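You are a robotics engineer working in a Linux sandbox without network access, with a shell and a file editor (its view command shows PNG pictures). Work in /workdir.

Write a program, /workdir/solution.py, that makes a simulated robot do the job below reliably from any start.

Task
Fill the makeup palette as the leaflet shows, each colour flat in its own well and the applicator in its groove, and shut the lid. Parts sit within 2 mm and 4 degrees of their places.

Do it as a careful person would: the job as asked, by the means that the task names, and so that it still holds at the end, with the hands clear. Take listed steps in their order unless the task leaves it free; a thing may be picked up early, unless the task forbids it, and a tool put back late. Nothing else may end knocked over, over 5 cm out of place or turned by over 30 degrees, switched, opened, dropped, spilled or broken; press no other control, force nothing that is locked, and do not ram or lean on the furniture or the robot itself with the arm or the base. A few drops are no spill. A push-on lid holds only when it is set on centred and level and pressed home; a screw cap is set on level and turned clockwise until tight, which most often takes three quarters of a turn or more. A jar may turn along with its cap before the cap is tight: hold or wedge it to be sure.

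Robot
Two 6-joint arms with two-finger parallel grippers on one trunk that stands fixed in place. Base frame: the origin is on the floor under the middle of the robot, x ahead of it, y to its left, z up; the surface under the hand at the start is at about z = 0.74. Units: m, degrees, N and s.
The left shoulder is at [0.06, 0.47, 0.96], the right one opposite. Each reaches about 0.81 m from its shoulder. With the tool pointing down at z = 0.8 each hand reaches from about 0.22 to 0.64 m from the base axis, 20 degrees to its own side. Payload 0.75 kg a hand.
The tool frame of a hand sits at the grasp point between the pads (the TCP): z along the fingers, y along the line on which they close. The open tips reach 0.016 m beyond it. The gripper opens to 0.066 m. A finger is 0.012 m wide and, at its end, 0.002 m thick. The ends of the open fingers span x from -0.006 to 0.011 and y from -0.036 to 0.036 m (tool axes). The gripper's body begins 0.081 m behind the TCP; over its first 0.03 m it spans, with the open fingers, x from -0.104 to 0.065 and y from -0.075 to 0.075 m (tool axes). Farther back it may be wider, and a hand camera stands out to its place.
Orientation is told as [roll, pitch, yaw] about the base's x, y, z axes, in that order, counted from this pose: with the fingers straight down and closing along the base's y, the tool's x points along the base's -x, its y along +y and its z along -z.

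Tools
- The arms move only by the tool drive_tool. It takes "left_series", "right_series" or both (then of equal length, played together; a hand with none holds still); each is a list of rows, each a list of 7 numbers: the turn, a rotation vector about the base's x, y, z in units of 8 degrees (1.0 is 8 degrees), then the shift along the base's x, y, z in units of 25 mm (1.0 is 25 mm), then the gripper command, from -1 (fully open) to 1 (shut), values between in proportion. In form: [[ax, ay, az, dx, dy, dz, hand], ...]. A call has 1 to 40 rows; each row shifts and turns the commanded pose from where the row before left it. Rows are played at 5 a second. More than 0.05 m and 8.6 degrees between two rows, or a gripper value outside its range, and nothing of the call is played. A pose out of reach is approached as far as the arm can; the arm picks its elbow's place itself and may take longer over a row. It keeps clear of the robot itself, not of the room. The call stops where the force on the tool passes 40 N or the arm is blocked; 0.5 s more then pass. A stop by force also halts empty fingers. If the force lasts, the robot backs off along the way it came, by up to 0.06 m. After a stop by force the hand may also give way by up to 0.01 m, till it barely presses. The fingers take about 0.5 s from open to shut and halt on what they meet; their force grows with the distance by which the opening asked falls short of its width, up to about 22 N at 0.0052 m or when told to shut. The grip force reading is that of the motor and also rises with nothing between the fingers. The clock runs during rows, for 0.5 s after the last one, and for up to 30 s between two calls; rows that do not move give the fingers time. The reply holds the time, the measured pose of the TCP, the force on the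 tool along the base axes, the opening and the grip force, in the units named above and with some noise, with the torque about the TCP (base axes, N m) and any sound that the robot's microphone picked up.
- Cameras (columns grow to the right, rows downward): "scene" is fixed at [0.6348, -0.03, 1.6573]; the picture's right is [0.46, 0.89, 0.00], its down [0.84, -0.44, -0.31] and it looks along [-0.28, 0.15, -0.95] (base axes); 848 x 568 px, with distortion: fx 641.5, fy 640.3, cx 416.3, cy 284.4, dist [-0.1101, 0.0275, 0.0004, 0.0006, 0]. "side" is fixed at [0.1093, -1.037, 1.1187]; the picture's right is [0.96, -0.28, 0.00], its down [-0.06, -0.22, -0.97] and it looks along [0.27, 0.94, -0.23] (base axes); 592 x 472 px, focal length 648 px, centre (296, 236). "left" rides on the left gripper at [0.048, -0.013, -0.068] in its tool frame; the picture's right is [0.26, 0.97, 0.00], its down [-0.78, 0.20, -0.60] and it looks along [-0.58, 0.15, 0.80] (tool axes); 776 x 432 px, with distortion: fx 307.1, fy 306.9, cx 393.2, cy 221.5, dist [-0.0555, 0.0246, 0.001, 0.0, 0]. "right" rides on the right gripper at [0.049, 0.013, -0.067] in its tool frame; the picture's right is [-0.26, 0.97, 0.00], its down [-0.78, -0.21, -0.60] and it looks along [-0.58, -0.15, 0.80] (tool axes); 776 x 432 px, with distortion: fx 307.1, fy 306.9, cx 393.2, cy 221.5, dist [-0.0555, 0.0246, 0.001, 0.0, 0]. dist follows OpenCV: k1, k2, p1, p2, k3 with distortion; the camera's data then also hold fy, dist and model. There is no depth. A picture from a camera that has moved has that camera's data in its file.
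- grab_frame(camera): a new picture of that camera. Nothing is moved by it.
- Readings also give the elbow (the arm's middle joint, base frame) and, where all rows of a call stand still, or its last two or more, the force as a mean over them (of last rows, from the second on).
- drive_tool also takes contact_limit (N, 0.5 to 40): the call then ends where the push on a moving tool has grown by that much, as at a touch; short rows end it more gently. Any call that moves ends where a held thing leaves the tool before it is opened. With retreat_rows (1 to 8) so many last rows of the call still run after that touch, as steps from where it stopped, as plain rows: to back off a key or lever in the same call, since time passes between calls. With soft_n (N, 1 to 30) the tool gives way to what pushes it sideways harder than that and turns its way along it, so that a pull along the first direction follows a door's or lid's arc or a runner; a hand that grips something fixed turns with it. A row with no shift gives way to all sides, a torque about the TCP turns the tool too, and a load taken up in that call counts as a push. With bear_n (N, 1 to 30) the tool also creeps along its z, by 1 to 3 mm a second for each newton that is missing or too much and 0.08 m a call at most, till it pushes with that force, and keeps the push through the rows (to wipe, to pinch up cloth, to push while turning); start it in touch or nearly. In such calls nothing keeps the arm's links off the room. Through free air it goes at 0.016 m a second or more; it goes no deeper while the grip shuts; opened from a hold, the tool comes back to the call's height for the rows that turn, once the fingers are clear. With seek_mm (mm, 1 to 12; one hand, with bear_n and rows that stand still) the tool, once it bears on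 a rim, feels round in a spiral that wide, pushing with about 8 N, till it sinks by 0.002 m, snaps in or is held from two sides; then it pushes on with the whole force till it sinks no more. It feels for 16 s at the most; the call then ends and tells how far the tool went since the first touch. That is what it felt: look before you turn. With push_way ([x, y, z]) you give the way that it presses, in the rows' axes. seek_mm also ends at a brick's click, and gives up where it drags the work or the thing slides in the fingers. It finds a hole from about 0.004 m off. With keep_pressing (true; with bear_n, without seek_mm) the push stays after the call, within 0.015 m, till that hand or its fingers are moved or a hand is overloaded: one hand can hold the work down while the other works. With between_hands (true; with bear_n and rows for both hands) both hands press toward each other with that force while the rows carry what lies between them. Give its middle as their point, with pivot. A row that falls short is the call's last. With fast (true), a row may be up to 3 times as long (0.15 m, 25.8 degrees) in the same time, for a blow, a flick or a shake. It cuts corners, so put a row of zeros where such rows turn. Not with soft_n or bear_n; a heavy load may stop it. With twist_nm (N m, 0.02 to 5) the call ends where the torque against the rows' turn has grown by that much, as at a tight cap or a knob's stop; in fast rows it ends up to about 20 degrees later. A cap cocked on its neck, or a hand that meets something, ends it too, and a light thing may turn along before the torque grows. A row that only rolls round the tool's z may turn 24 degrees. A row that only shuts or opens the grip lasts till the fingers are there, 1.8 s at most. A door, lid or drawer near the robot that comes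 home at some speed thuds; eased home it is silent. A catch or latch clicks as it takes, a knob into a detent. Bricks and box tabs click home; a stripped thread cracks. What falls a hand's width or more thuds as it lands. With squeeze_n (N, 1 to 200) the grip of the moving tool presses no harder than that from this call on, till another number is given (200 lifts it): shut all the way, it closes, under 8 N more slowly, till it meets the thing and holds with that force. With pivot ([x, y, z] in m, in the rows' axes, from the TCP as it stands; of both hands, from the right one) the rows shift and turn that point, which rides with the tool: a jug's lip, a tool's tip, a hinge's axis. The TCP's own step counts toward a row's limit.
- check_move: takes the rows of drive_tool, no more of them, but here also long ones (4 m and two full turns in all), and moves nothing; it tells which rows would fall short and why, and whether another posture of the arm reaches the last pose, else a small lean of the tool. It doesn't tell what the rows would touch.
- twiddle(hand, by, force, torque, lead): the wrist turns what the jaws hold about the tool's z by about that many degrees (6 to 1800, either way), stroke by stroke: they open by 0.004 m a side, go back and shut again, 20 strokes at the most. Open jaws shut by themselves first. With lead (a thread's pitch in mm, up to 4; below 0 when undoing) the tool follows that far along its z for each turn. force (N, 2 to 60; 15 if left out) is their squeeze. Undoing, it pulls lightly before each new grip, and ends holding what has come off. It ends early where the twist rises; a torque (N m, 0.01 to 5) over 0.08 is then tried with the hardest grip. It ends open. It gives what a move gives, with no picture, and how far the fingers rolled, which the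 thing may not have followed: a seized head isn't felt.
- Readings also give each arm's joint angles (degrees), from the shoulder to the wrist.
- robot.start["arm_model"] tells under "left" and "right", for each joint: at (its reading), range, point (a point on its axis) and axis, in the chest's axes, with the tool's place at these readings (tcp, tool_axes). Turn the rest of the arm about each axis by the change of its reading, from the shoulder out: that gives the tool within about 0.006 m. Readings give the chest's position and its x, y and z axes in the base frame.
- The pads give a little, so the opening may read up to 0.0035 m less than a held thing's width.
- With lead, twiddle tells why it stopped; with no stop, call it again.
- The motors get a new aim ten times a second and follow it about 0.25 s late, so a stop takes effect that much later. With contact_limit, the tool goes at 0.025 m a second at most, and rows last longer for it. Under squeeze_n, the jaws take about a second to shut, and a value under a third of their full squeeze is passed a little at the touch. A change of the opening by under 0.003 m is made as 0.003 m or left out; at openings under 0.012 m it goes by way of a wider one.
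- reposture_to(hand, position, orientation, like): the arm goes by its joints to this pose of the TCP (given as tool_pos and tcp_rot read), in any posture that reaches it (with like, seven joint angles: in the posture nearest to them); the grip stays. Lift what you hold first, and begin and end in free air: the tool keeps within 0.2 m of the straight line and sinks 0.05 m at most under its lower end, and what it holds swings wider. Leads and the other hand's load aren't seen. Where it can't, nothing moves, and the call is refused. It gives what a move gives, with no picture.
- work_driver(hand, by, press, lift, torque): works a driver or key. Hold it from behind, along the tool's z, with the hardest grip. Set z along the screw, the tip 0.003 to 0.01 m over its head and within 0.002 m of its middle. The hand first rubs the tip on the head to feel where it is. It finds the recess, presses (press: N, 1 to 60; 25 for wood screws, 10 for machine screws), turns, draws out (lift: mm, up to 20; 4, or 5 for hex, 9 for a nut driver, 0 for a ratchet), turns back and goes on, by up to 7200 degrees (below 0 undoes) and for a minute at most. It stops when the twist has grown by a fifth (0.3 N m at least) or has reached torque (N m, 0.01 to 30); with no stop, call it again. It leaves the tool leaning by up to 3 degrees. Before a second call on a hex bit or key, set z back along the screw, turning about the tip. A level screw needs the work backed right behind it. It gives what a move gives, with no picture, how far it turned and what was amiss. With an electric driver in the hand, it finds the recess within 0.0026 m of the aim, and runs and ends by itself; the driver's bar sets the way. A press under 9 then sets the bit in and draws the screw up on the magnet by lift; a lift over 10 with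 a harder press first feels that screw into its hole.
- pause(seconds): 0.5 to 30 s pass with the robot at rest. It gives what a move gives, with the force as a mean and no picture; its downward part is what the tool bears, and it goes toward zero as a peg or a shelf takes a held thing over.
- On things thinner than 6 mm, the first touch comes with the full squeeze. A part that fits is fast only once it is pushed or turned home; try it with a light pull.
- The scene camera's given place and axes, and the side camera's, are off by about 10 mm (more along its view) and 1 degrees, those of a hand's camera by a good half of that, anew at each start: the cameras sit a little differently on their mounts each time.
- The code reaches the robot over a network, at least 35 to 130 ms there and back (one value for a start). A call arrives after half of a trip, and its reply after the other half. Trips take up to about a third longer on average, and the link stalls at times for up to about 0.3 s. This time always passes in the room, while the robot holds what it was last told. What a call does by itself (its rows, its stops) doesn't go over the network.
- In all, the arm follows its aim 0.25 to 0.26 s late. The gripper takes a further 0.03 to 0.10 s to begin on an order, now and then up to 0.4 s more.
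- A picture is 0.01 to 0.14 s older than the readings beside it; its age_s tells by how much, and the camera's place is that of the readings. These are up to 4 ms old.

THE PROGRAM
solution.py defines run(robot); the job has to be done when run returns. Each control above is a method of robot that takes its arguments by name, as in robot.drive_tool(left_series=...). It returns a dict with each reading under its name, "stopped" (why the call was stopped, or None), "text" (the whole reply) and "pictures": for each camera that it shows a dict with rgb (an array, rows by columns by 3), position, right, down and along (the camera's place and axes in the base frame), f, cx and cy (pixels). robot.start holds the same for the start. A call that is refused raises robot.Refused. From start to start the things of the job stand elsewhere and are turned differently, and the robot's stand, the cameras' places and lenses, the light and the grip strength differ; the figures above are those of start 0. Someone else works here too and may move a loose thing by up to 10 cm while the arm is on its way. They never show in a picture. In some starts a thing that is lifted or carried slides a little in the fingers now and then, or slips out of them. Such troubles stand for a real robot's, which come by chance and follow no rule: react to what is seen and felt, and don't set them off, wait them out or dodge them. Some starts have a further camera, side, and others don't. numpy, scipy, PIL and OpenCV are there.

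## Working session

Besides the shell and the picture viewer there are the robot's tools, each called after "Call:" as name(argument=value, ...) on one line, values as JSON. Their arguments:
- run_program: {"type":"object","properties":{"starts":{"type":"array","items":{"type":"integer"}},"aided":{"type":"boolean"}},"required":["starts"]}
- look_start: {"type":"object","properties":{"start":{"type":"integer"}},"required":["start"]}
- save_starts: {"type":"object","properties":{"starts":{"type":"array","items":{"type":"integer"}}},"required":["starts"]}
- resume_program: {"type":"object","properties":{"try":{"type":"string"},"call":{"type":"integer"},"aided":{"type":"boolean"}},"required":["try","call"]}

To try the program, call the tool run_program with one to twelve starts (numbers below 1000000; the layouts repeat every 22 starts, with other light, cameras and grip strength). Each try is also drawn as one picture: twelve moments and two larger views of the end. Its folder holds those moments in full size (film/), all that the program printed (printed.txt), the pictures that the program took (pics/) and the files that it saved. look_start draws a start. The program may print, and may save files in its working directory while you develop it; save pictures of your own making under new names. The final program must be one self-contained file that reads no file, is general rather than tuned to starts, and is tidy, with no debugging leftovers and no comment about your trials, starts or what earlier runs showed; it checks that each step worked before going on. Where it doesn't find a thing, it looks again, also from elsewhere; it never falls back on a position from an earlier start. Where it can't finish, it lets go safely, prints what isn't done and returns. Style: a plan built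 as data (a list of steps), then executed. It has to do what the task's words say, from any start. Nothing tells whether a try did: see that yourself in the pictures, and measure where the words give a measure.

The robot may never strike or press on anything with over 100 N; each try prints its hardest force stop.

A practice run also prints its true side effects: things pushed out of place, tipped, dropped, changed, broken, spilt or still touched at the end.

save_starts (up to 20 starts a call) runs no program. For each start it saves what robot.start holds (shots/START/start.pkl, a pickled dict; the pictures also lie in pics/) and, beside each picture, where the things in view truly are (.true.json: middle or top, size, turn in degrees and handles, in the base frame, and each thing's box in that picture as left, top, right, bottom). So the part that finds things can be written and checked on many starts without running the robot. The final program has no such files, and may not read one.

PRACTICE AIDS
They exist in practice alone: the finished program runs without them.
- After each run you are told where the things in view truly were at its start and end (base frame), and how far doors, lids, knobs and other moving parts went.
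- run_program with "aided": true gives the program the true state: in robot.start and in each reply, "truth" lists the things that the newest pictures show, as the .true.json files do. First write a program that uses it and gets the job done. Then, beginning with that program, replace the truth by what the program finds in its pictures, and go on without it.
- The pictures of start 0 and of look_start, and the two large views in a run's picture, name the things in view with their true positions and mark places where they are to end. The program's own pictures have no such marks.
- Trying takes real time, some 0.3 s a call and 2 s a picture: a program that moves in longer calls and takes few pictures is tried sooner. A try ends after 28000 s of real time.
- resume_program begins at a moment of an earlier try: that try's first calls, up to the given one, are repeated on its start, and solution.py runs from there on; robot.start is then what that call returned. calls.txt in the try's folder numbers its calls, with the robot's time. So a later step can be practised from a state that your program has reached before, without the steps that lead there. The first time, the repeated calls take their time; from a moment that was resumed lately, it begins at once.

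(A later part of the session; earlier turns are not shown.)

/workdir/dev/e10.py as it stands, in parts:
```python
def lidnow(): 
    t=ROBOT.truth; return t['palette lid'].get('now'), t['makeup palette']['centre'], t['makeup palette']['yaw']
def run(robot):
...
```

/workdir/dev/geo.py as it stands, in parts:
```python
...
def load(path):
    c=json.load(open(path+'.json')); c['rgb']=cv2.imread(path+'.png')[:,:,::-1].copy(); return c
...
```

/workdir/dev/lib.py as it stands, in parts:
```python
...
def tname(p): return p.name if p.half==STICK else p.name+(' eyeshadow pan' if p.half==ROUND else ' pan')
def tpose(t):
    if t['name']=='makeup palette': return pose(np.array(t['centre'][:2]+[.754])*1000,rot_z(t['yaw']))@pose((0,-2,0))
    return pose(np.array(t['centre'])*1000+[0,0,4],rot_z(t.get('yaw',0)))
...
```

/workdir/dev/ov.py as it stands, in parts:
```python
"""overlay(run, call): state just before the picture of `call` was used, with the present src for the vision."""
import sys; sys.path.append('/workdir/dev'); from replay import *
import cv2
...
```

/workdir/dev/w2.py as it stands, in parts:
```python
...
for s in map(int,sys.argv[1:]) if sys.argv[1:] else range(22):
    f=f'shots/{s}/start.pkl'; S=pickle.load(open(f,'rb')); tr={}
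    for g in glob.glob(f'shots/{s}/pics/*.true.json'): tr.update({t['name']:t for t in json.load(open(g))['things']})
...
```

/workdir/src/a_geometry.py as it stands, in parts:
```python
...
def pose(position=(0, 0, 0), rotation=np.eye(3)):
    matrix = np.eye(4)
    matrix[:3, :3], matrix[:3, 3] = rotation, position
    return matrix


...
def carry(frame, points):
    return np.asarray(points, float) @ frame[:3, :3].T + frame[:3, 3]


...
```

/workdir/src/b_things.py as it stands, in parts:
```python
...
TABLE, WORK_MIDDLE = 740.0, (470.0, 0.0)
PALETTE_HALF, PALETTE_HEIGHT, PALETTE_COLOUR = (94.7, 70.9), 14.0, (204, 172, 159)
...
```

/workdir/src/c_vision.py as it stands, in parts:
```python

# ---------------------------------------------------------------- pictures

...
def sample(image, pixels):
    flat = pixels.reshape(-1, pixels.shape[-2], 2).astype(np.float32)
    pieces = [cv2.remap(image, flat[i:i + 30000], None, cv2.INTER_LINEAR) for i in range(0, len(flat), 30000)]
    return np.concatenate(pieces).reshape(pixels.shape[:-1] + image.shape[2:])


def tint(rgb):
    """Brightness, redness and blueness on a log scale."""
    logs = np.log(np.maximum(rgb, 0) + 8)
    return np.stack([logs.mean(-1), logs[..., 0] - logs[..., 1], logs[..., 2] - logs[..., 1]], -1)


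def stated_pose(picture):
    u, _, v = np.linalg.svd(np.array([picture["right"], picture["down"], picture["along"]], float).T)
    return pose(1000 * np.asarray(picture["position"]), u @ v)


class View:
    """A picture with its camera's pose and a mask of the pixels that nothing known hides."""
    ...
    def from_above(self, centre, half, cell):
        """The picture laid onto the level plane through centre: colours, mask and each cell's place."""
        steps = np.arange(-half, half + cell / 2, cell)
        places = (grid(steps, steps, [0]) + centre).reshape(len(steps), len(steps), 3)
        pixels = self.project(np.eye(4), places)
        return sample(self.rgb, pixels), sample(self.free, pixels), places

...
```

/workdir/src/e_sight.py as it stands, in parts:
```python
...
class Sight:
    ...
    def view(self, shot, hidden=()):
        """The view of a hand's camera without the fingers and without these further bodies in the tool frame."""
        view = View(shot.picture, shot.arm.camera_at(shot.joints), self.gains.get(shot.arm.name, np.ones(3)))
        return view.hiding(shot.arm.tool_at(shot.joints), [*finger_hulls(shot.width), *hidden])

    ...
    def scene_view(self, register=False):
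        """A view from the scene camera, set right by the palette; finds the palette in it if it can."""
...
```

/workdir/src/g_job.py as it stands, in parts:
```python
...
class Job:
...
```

View /tmp/a.png

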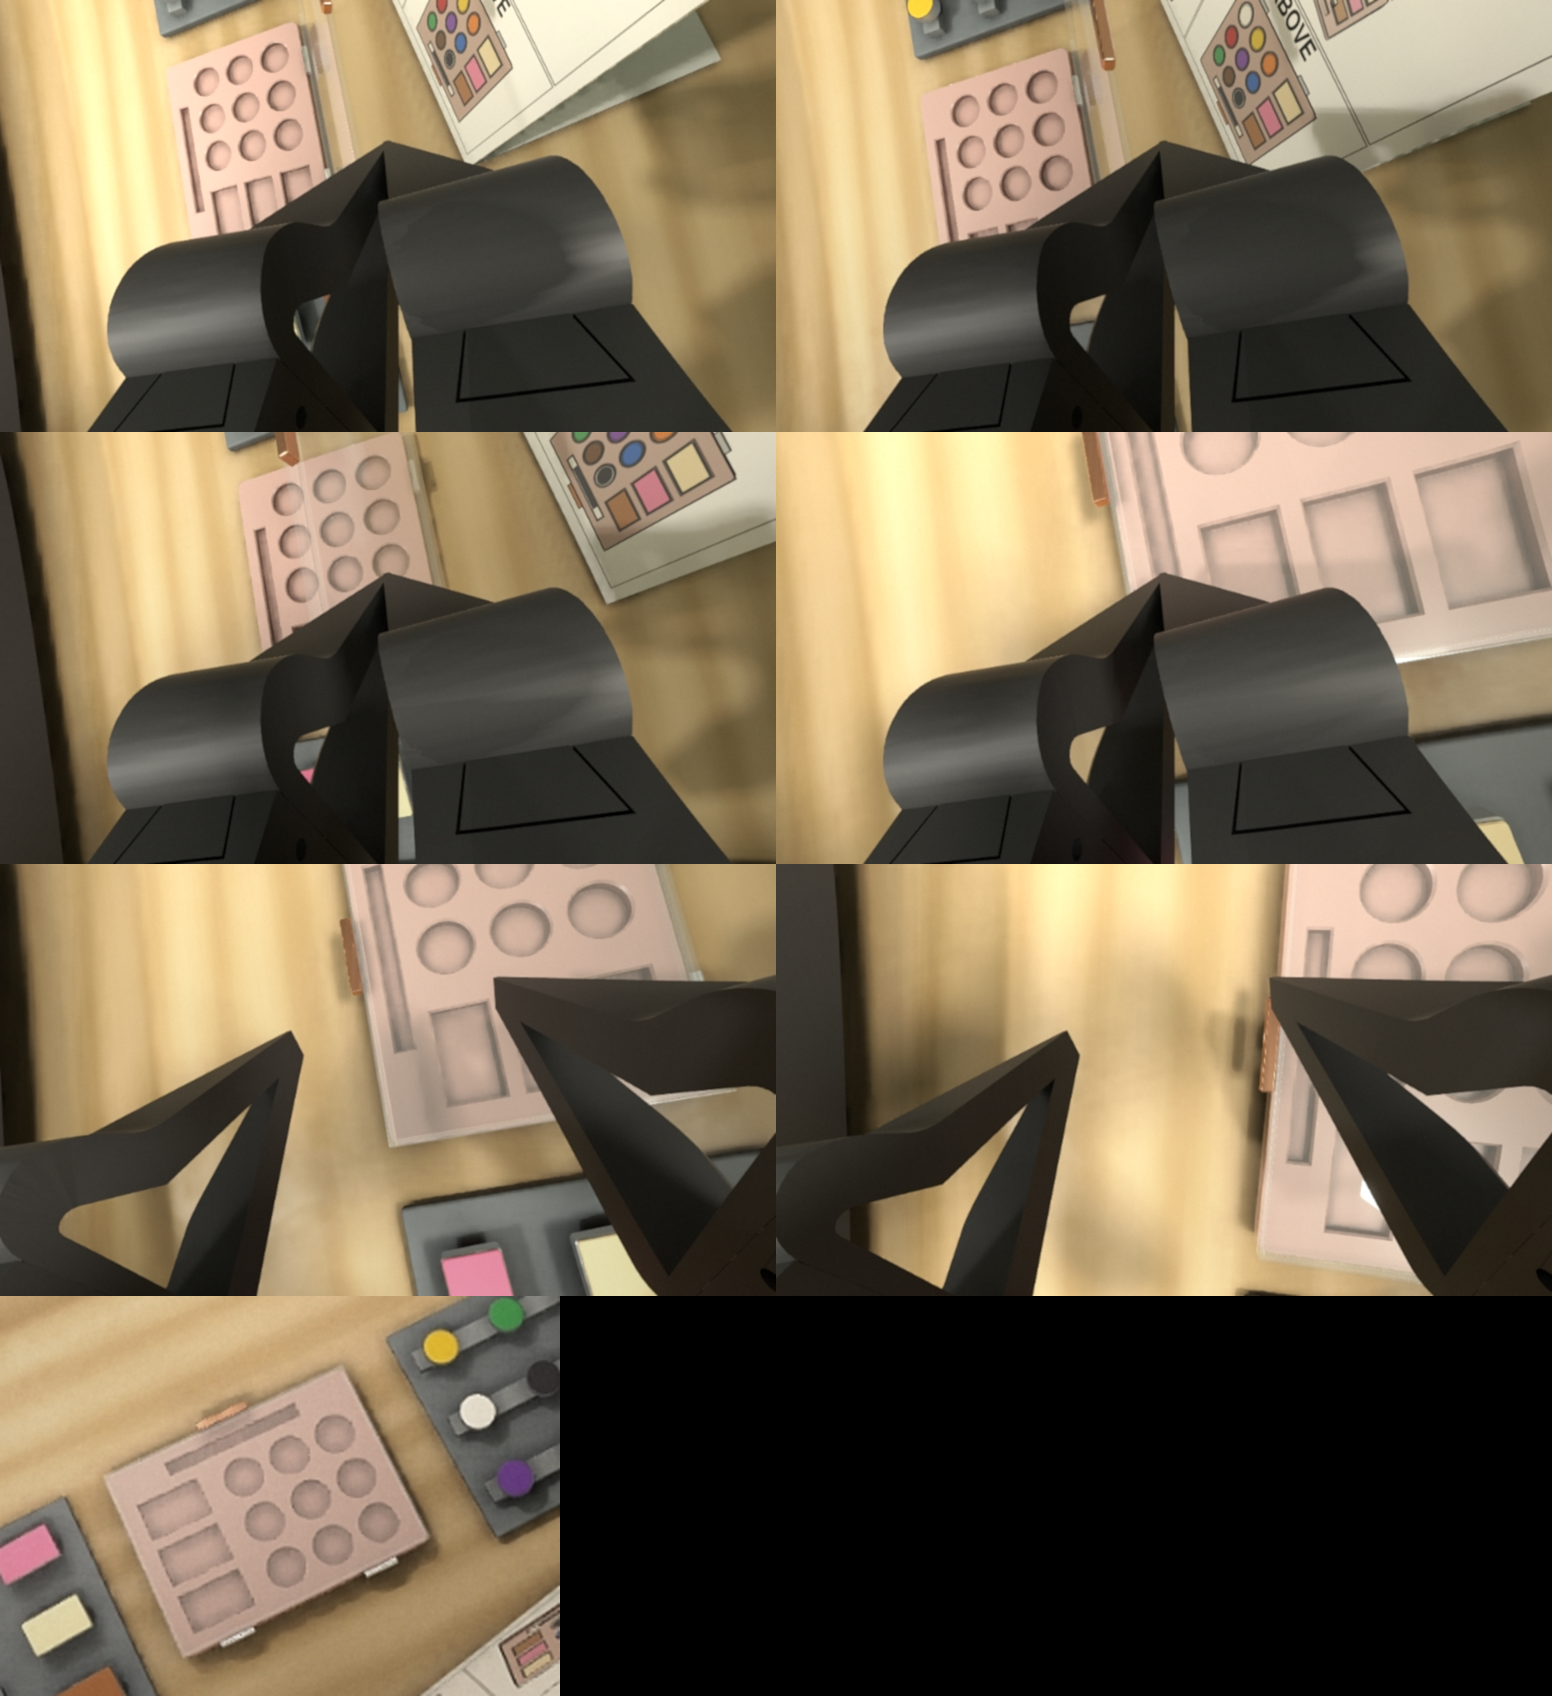

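```bash
cd /workdir; cat >> src/c_vision.py <<'E'


class Table:
    """The table from above: how far each place is from the nearest thing or edge, and where the leaflet stands."""

    CELL, HALF = 4.0, 400.0

    def __init__(self, view, palette, parts):
        rgb, free, places = view.from_above(np.array([*WORK_MIDDLE, TABLE]), self.HALF, self.CELL)
        wood = np.median(tint(rgb)[free > 0.99], 0)
        glaring = (rgb / view.gain).max(2) > 250
        bare = (norm((tint(rgb) - wood) / (1.1, 0.2, 0.3), axis=2) < 1) & (free > 0.99)
        far = places[..., 0] > max(part.pose[0, 3] for part in parts) + 40
        standing = cv2.morphologyEx(np.uint8(far & ~bare & (free > 0.99)), cv2.MORPH_OPEN, np.ones((11, 11)))
        self.marks, self.foot = places[0, :, 1], np.where(standing, places[..., 0], 2000).min(0)
        bare |= glaring & ~far | (abs(carry(inv(palette), places))[..., :2] < np.add(PALETTE_HALF, 14)).all(2)
        for part in parts:
            bare &= norm((places - part.pose[:3, 3])[..., :2], axis=2) > part.half[0]
        self.gaps = self.CELL * cv2.distanceTransform(cv2.medianBlur(np.uint8(bare), 3), cv2.DIST_L2, 5)

    def gap(self, points):
        cells = (np.asarray(points)[:, :2] - WORK_MIDDLE + self.HALF) / self.CELL
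        return sample(self.gaps, cells[None, :, ::-1]).min()

    def before_leaflet(self, points):
        """How far the points are in front of the leaflet, which leans back."""
        foot = np.min([np.interp(points[:, 1] + aside, self.marks, self.foot) for aside in (-24, 0, 24)], 0)
        return (foot + 0.3 * (points[:, 2] - TABLE) - points[:, 0]).min()
E
cat > /tmp/x.py <<'E'
import sys; sys.path.append('/workdir/dev'); from lib import *
class Rb:
    def __init__(s,st): s.start=st
    def grab_frame(s,camera): return s.start
ims=[]; out={}
for s in list(range(24)):
    st=pickle.load(open(f'shots/{s}/start.pkl','rb')); J=Job(Rb(st))
    T={t['name']:t for t in json.load(open(f'shots/{s}/pics/000_scene.true.json'))['things']}
    P=tpose(T['makeup palette']); p=st['pictures']['scene']
    v,ok=J.sight.scene_view()
    if ok: J.sight.palette=P; v,ok=J.sight.scene_view(True)
    for q in J.parts: q.pose=tpose(T[tname(q)]) if tname(q) in T else None
    t=Table(v,P,[q for q in J.parts if q.pose is not None]); out[s]=(t.gaps,t.marks,t.foot)
    rgb,free,pl=v.from_above(np.array([*WORK_MIDDLE,740.]),400,4.0)
    im=np.clip(rgb[...,::-1],0,255); im[t.gaps==0]*=(.4,.4,1); im[t.gaps>30]*=(.6,1,.6)
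    for j,f in enumerate(t.foot):
        if f<860: im[int((f-70)/4),j]=(255,0,0)
    im=cv2.resize(im[::-1,::-1].astype(np.uint8)[20:-30],None,fx=1.9,fy=1.9)
    cv2.putText(im,f'{s} {ok}',(5,25),0,.7,(0,255,0),2); ims.append(im)
pickle.dump(out,open('/tmp/tables.pkl','wb'))
cv2.imwrite('/tmp/a.png',np.vstack([np.hstack(ims[i:i+4]) for i in range(0,24,4)]))
E
time python3 /tmp/x.py
```

```text
real	0m22.386s
user	0m22.177s
sys	0m0.349s
```

View /tmp/a.png

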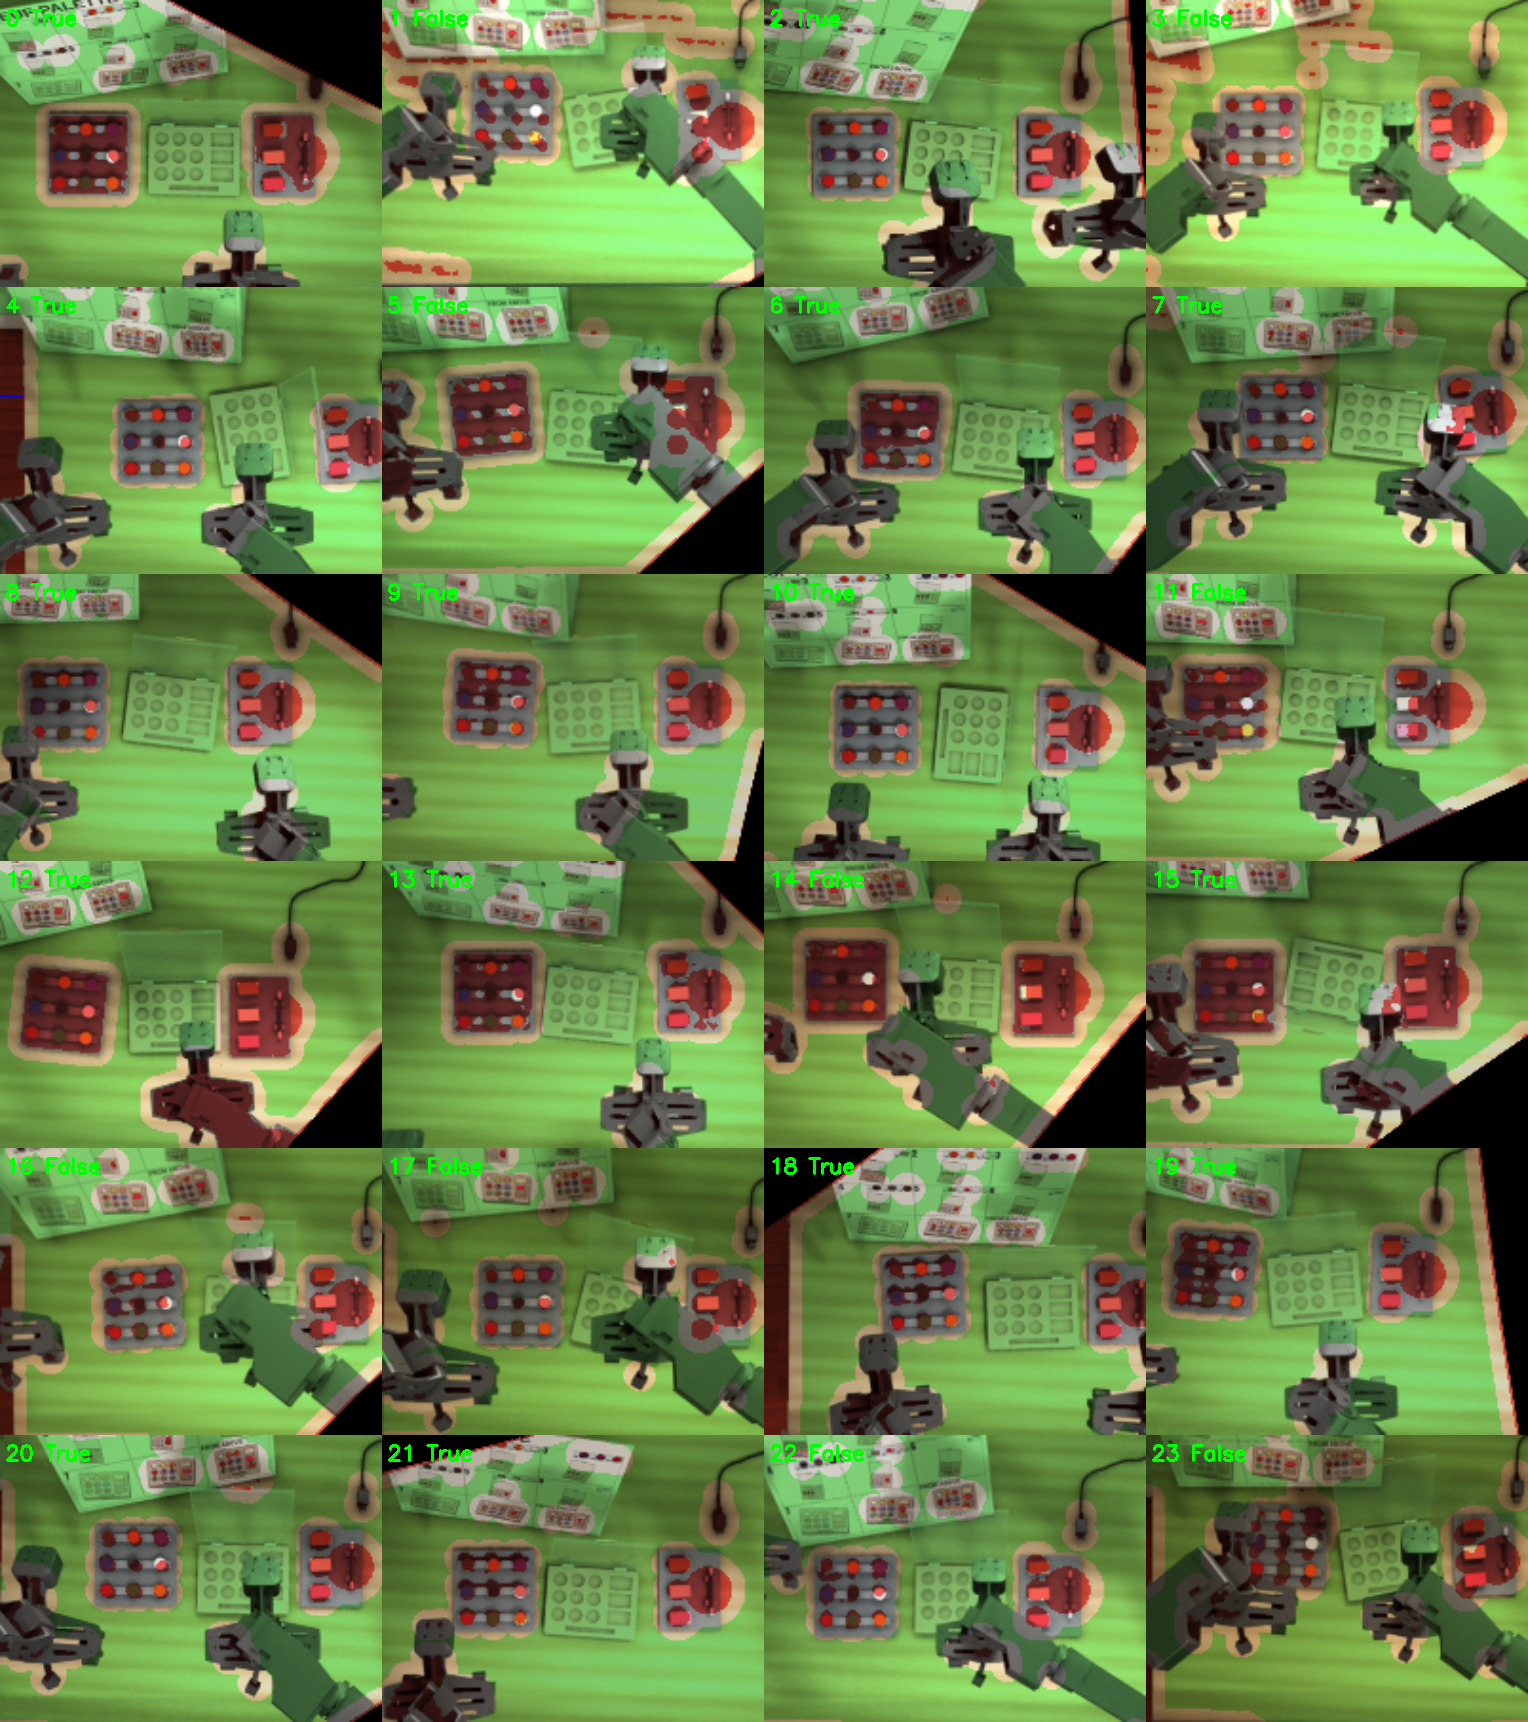

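```bash
cd /workdir; cat > /tmp/x.py <<'E'
import sys; sys.path.append('/workdir/dev'); from lib import *
ims=[]
for s in list(range(24)):
    st=pickle.load(open(f'shots/{s}/start.pkl','rb')); p=st['pictures']['scene']; v=View(p,stated_pose(p))
    rgb,free,pl=v.from_above(np.array([*WORK_MIDDLE,740.]),400,4.0)
    t=tint(rgb); y=t[...,1]-t[...,2]; m=np.median(y[free>.99]); 
    im=cv2.applyColorMap(np.uint8(np.clip((y-m+.5)/.8*255,0,255)),cv2.COLORMAP_TURBO)
    im=cv2.resize(im[::-1,::-1][20:-30],None,fx=1.9,fy=1.9)
    cv2.putText(im,f'{s} {m:.2f}',(5,25),0,.7,(255,255,255),2); ims.append(im)
o=np.vstack([np.hstack(ims[i:i+4]) for i in range(0,24,4)])
bar=cv2.applyColorMap(np.uint8(np.tile(np.linspace(0,255,o.shape[1]),(30,1))),cv2.COLORMAP_TURBO)
for k in range(8): cv2.putText(bar,f'|{k*.1-.5:.1f}',(int(k/8*o.shape[1]),22),0,.6,(255,255,255),2)
cv2.imwrite('/tmp/a.png',np.vstack([o,bar]))
E
python3 /tmp/x.py
```

```text
(no output)
```

View /tmp/a.png

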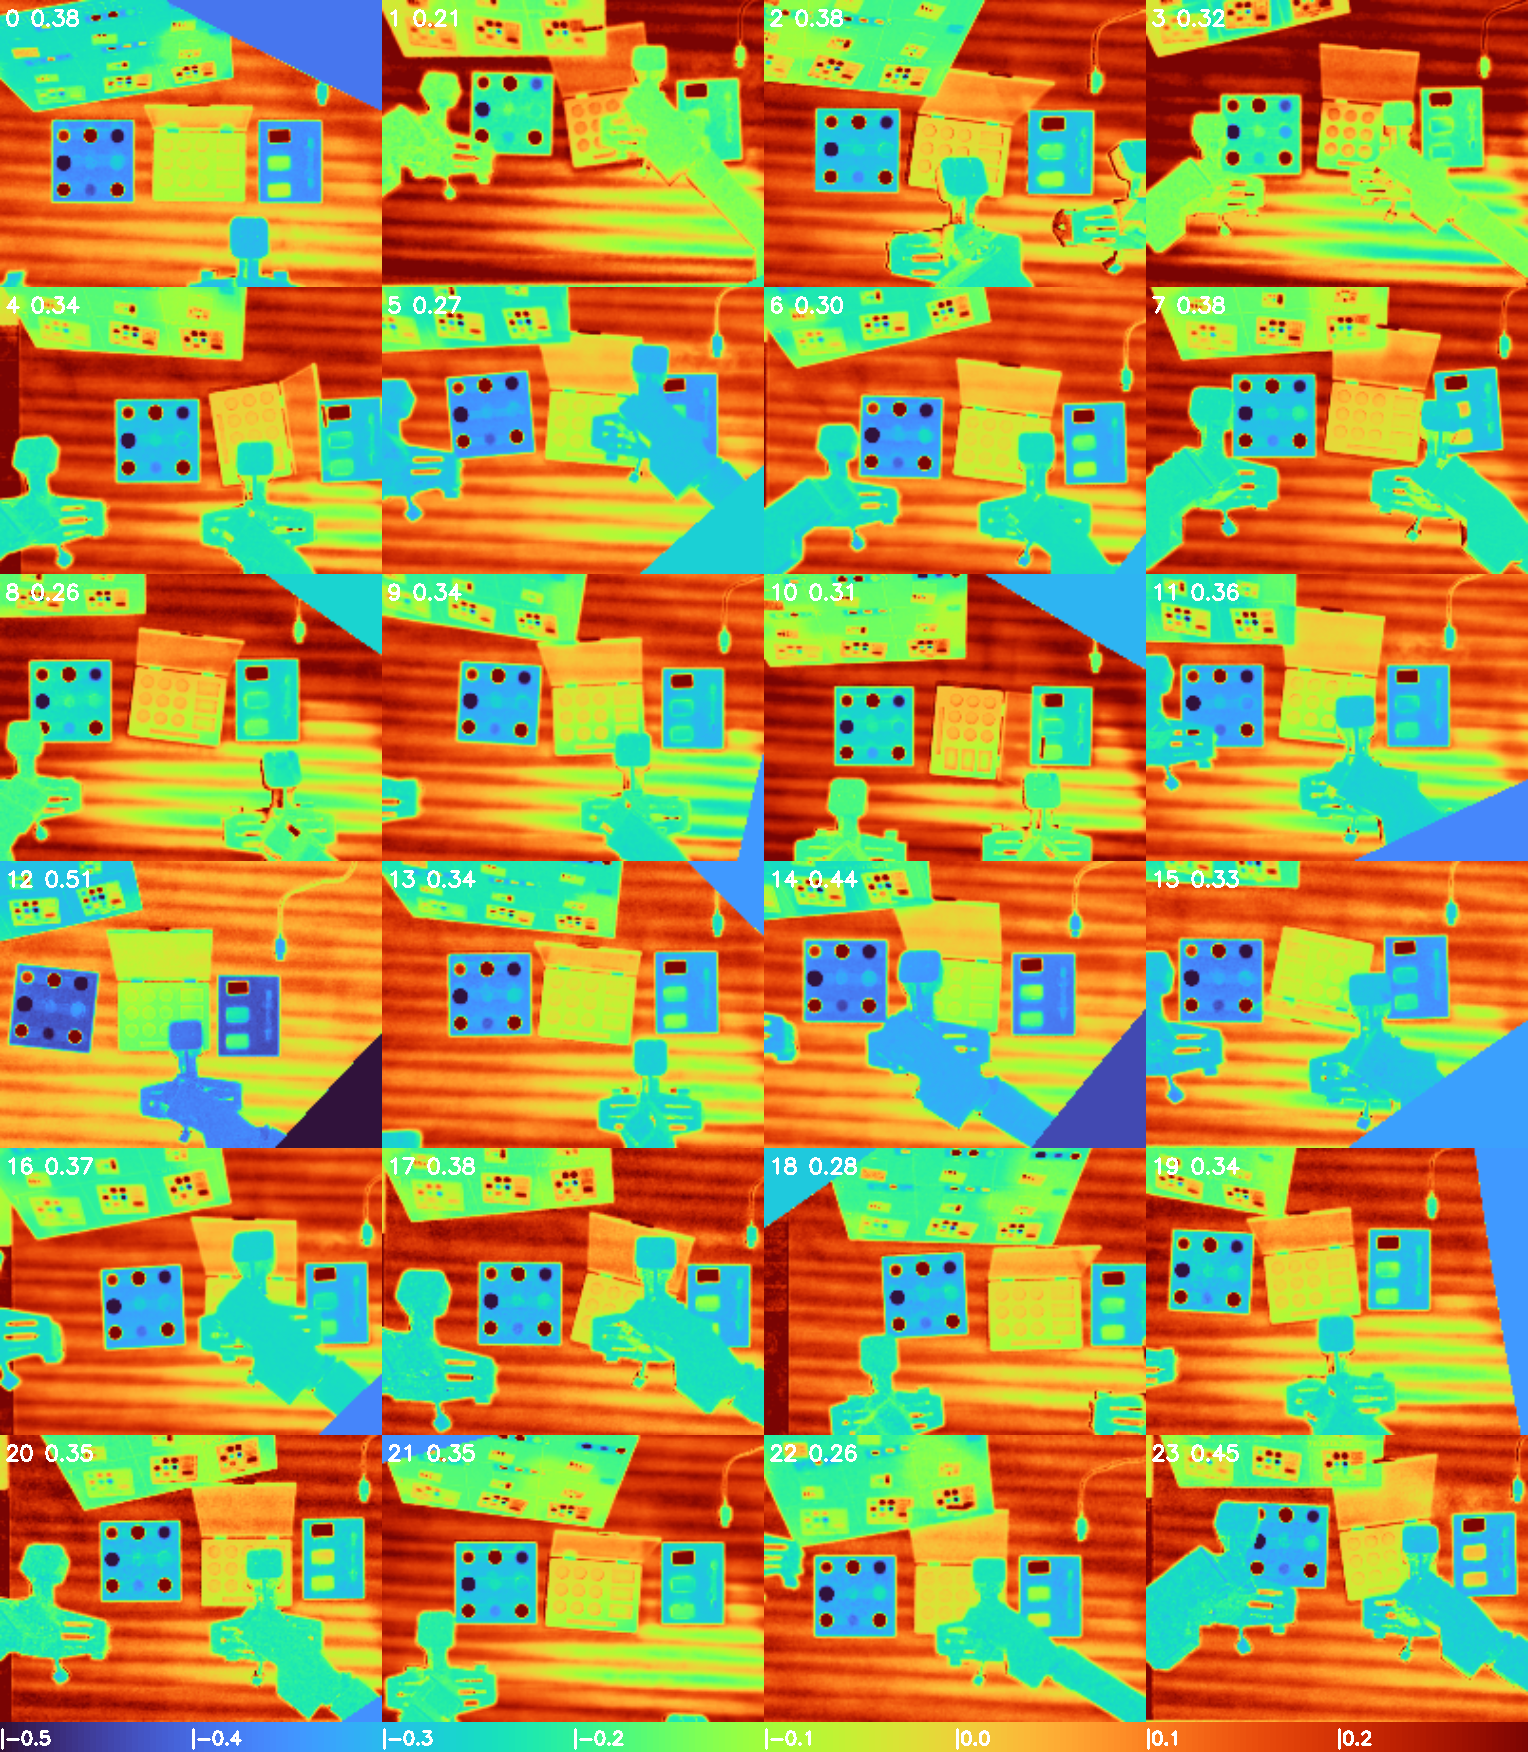

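```bash
cd /workdir; ls; ls src dev runs; wc -l src/*.py dev/*.py
```

```text
dev
pics
runs
shots
solution.py
src
start0
tmp
dev:
base.py
colstat.py
e1.py
e10.py
e2.py
e3.py
e4.py
e5.py
e6.py
e7.py
e8.py
e9.py
geo.py
hook.py
kin.py
lib.py
mont.py
ov.py
replay.py
t1.py
t2.py
t3.py
t4.py
t5.py
t6.py
t7.py
t8.py
t9.py
tr.py
u1.py
u2.py
u3.py
u4.py
u5.py
u6.py
u7.py
u8.py
u9.py
v0.py
w1.py
w2.py

runs:
003_start4
004_start0
005_start0
006_start0
007_start0
007_start12
007_start21
008_start0
009_start0
010_start0
011_start0
012_start0
012_start2
013_start0
013_start8

src:
a_geometry.py
b_things.py
c_vision.py
d_arm.py
e_sight.py
f_routes.py
g_job.py
    78 src/a_geometry.py
    62 src/b_things.py
   331 src/c_vision.py
   180 src/d_arm.py
   197 src/e_sight.py
   103 src/f_routes.py
   158 src/g_job.py
    34 dev/base.py
    24 dev/colstat.py
    29 dev/e1.py
    42 dev/e10.py
    18 dev/e2.py
    35 dev/e3.py
    51 dev/e4.py
    18 dev/e5.py
    33 dev/e6.py
    33 dev/e7.py
     8 dev/e8.py
    15 dev/e9.py
    35 dev/geo.py
    37 dev/hook.py
    28 dev/kin.py
    25 dev/lib.py
    15 dev/mont.py
    18 dev/ov.py
    34 dev/replay.py
    65 dev/t1.py
    44 dev/t2.py
    29 dev/t3.py
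     8 dev/t4.py
    56 dev/t5.py
    19 dev/t6.py
    32 dev/t7.py
    24 dev/t8.py
    15 dev/t9.py
     7 dev/tr.py
    25 dev/u1.py
    15 dev/u2.py
    16 dev/u3.py
    24 dev/u4.py
    17 dev/u5.py
    23 dev/u6.py
    47 dev/u7.py
    13 dev/u8.py
    11 dev/u9.py
    37 dev/v0.py
    21 dev/w1.py
    16 dev/w2.py
  2205 total
```

```bash
cd /workdir; cat src/a_geometry.py src/b_things.py
```

```text
"""Fills the makeup palette as its leaflet shows and shuts the lid.

Lengths are in millimetres and angles in degrees; poses are 4 x 4 matrices.
"""
import copy
from collections import namedtuple
from functools import partial
from itertools import product

import cv2
import numpy as np
from numpy.linalg import inv, norm
from scipy.spatial.transform import Rotation


# ---------------------------------------------------------------- poses

def pose(position=(0, 0, 0), rotation=np.eye(3)):
    matrix = np.eye(4)
    matrix[:3, :3], matrix[:3, 3] = rotation, position
    return matrix


def rot_z(angle):
    c, s = np.cos(np.radians(angle)), np.sin(np.radians(angle))
    return np.array([[c, -s, 0], [s, c, 0], [0, 0, 1]])


def rot_y(angle):
    c, s = np.cos(np.radians(angle)), np.sin(np.radians(angle))
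    return np.array([[c, 0, s], [0, 1, 0], [-s, 0, c]])


def turned(vector):
    return Rotation.from_rotvec(vector, degrees=True).as_matrix()


def turn_of(rotation):
    return Rotation.from_matrix(rotation).as_rotvec(degrees=True)


def carry(frame, points):
    return np.asarray(points, float) @ frame[:3, :3].T + frame[:3, 3]


def nudge(step, pivot=(0, 0, 0)):
    """The motion that shifts by step[:3] and turns by step[3:] about the pivot."""
    rotation = turned(step[3:])
    return pose(np.asarray(step[:3]) + pivot - rotation @ pivot, rotation)


def step_of(motion):
    return np.r_[motion[:3, 3], turn_of(motion[:3, :3])]


def yaw_of(frame):
    return np.degrees(np.arctan2(frame[1, 0], frame[0, 0]))


def lean_of(frame):
    return np.degrees(np.arccos(np.clip(frame[2, 2], -1, 1)))


def wrap(angle, period=360):
    return (angle + period / 2) % period - period / 2


def grid(*axes):
    return np.stack(np.meshgrid(*axes, indexing="ij"), -1).reshape(-1, len(axes)).astype(float)


def unit(vectors):
    return vectors / np.maximum(np.linalg.norm(vectors, axis=-1, keepdims=True), 1e-9)


def jacobian(function, at):
    value = function(at)
    return np.stack([(function(at + step) - value) / 0.01 for step in 0.01 * np.eye(len(at))], 1)


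# ---------------------------------------------------------------- the things of the job
# The palette's frame lies in the middle of its top face: x to the right, y toward the hinge.
# A part's frame lies in the middle of its top face, x along its longer side.

TABLE, WORK_MIDDLE = 740.0, (470.0, 0.0)
PALETTE_HALF, PALETTE_HEIGHT, PALETTE_COLOUR = (94.7, 70.9), 14.0, (204, 172, 159)
HINGE_Y, LID_RISE, LID_LENGTH, LID_OPEN = 72.0, 5.0, 146.0, 113.0
PART_HEIGHT, RIM_WIDTH, WELL_DEPTH, WELL_PLAY = 8.0, 0.7, 5.0, 0.65
RAIL_LEVEL = TABLE + 24

ROUND, OBLONG, STICK = (13.0, 13.0), (22.0, 13.0), (50.0, 4.0)

# The leaflet, in its order: name, half sizes, middle of the well, colour in white light.
LEAFLET = [
    ("white", ROUND, (-68, 44), (255, 255, 255)),
    ("yellow", ROUND, (-32, 44), (250, 212, 62)),
    ("orange", ROUND, (4, 44), (199, 107, 47)),
    ("red", ROUND, (-68, 8), (168, 58, 53)),
    ("purple", ROUND, (-32, 8), (107, 66, 140)),
    ("blue", ROUND, (4, 8), (55, 91, 164)),
    ("green", ROUND, (-68, -28), (73, 153, 83)),
    ("brown", ROUND, (-32, -28), (82, 58, 43)),
    ("black", ROUND, (4, -28), (51, 51, 51)),
    ("highlighter", OBLONG, (58, 44), (255, 245, 205)),
    ("blusher", OBLONG, (58, 8), (255, 168, 203)),
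    ("bronzer", OBLONG, (58, -28), (165, 108, 67)),
    ("applicator", STICK, (0, -56.5), (50, 50, 50)),
]


class Part:
    def __init__(self, name, half, well, colour):
        self.name, self.half, self.colour = name, half, np.array(colour, float)
        self.well = pose((*well, 0))
        self.seat = pose((*well, PART_HEIGHT - WELL_DEPTH))
        self.pose = None        # where it was last seen, in the base frame
        self.seated = None      # its pose in the palette's frame, once it lies in its well

    def outline(self, grow=0.0, spacing=2.5):
        return outline(np.add(self.half, grow), self.half == ROUND, spacing)

    def hull(self, grow=0.0):
        rim = self.outline(grow)[0]
        return np.vstack([rim + (0, 0, grow), rim - (0, 0, PART_HEIGHT + grow)])


def outline(half, is_round=False, spacing=2.5, corner=2.0):
    """Points round a circle or a rectangle, and their outward normals."""
    if is_round:
        angles = np.linspace(0, 2 * np.pi, int(2 * np.pi * half[0] / spacing), endpoint=False)
        normals = np.c_[np.cos(angles), np.sin(angles), 0 * angles]
        return normals * half[0], normals
    points, normals = [], []
    for quarter in range(4):
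        out, along = rot_z(90 * quarter).T[:2]
        span = half[1 - quarter % 2] - corner
        steps = np.linspace(-span, span, int(2 * span / spacing) + 2)
        points.append(out * half[quarter % 2] + np.outer(steps, along))
        normals.append(np.tile(out, (len(steps), 1)))
    return np.vstack(points), np.vstack(normals)
```

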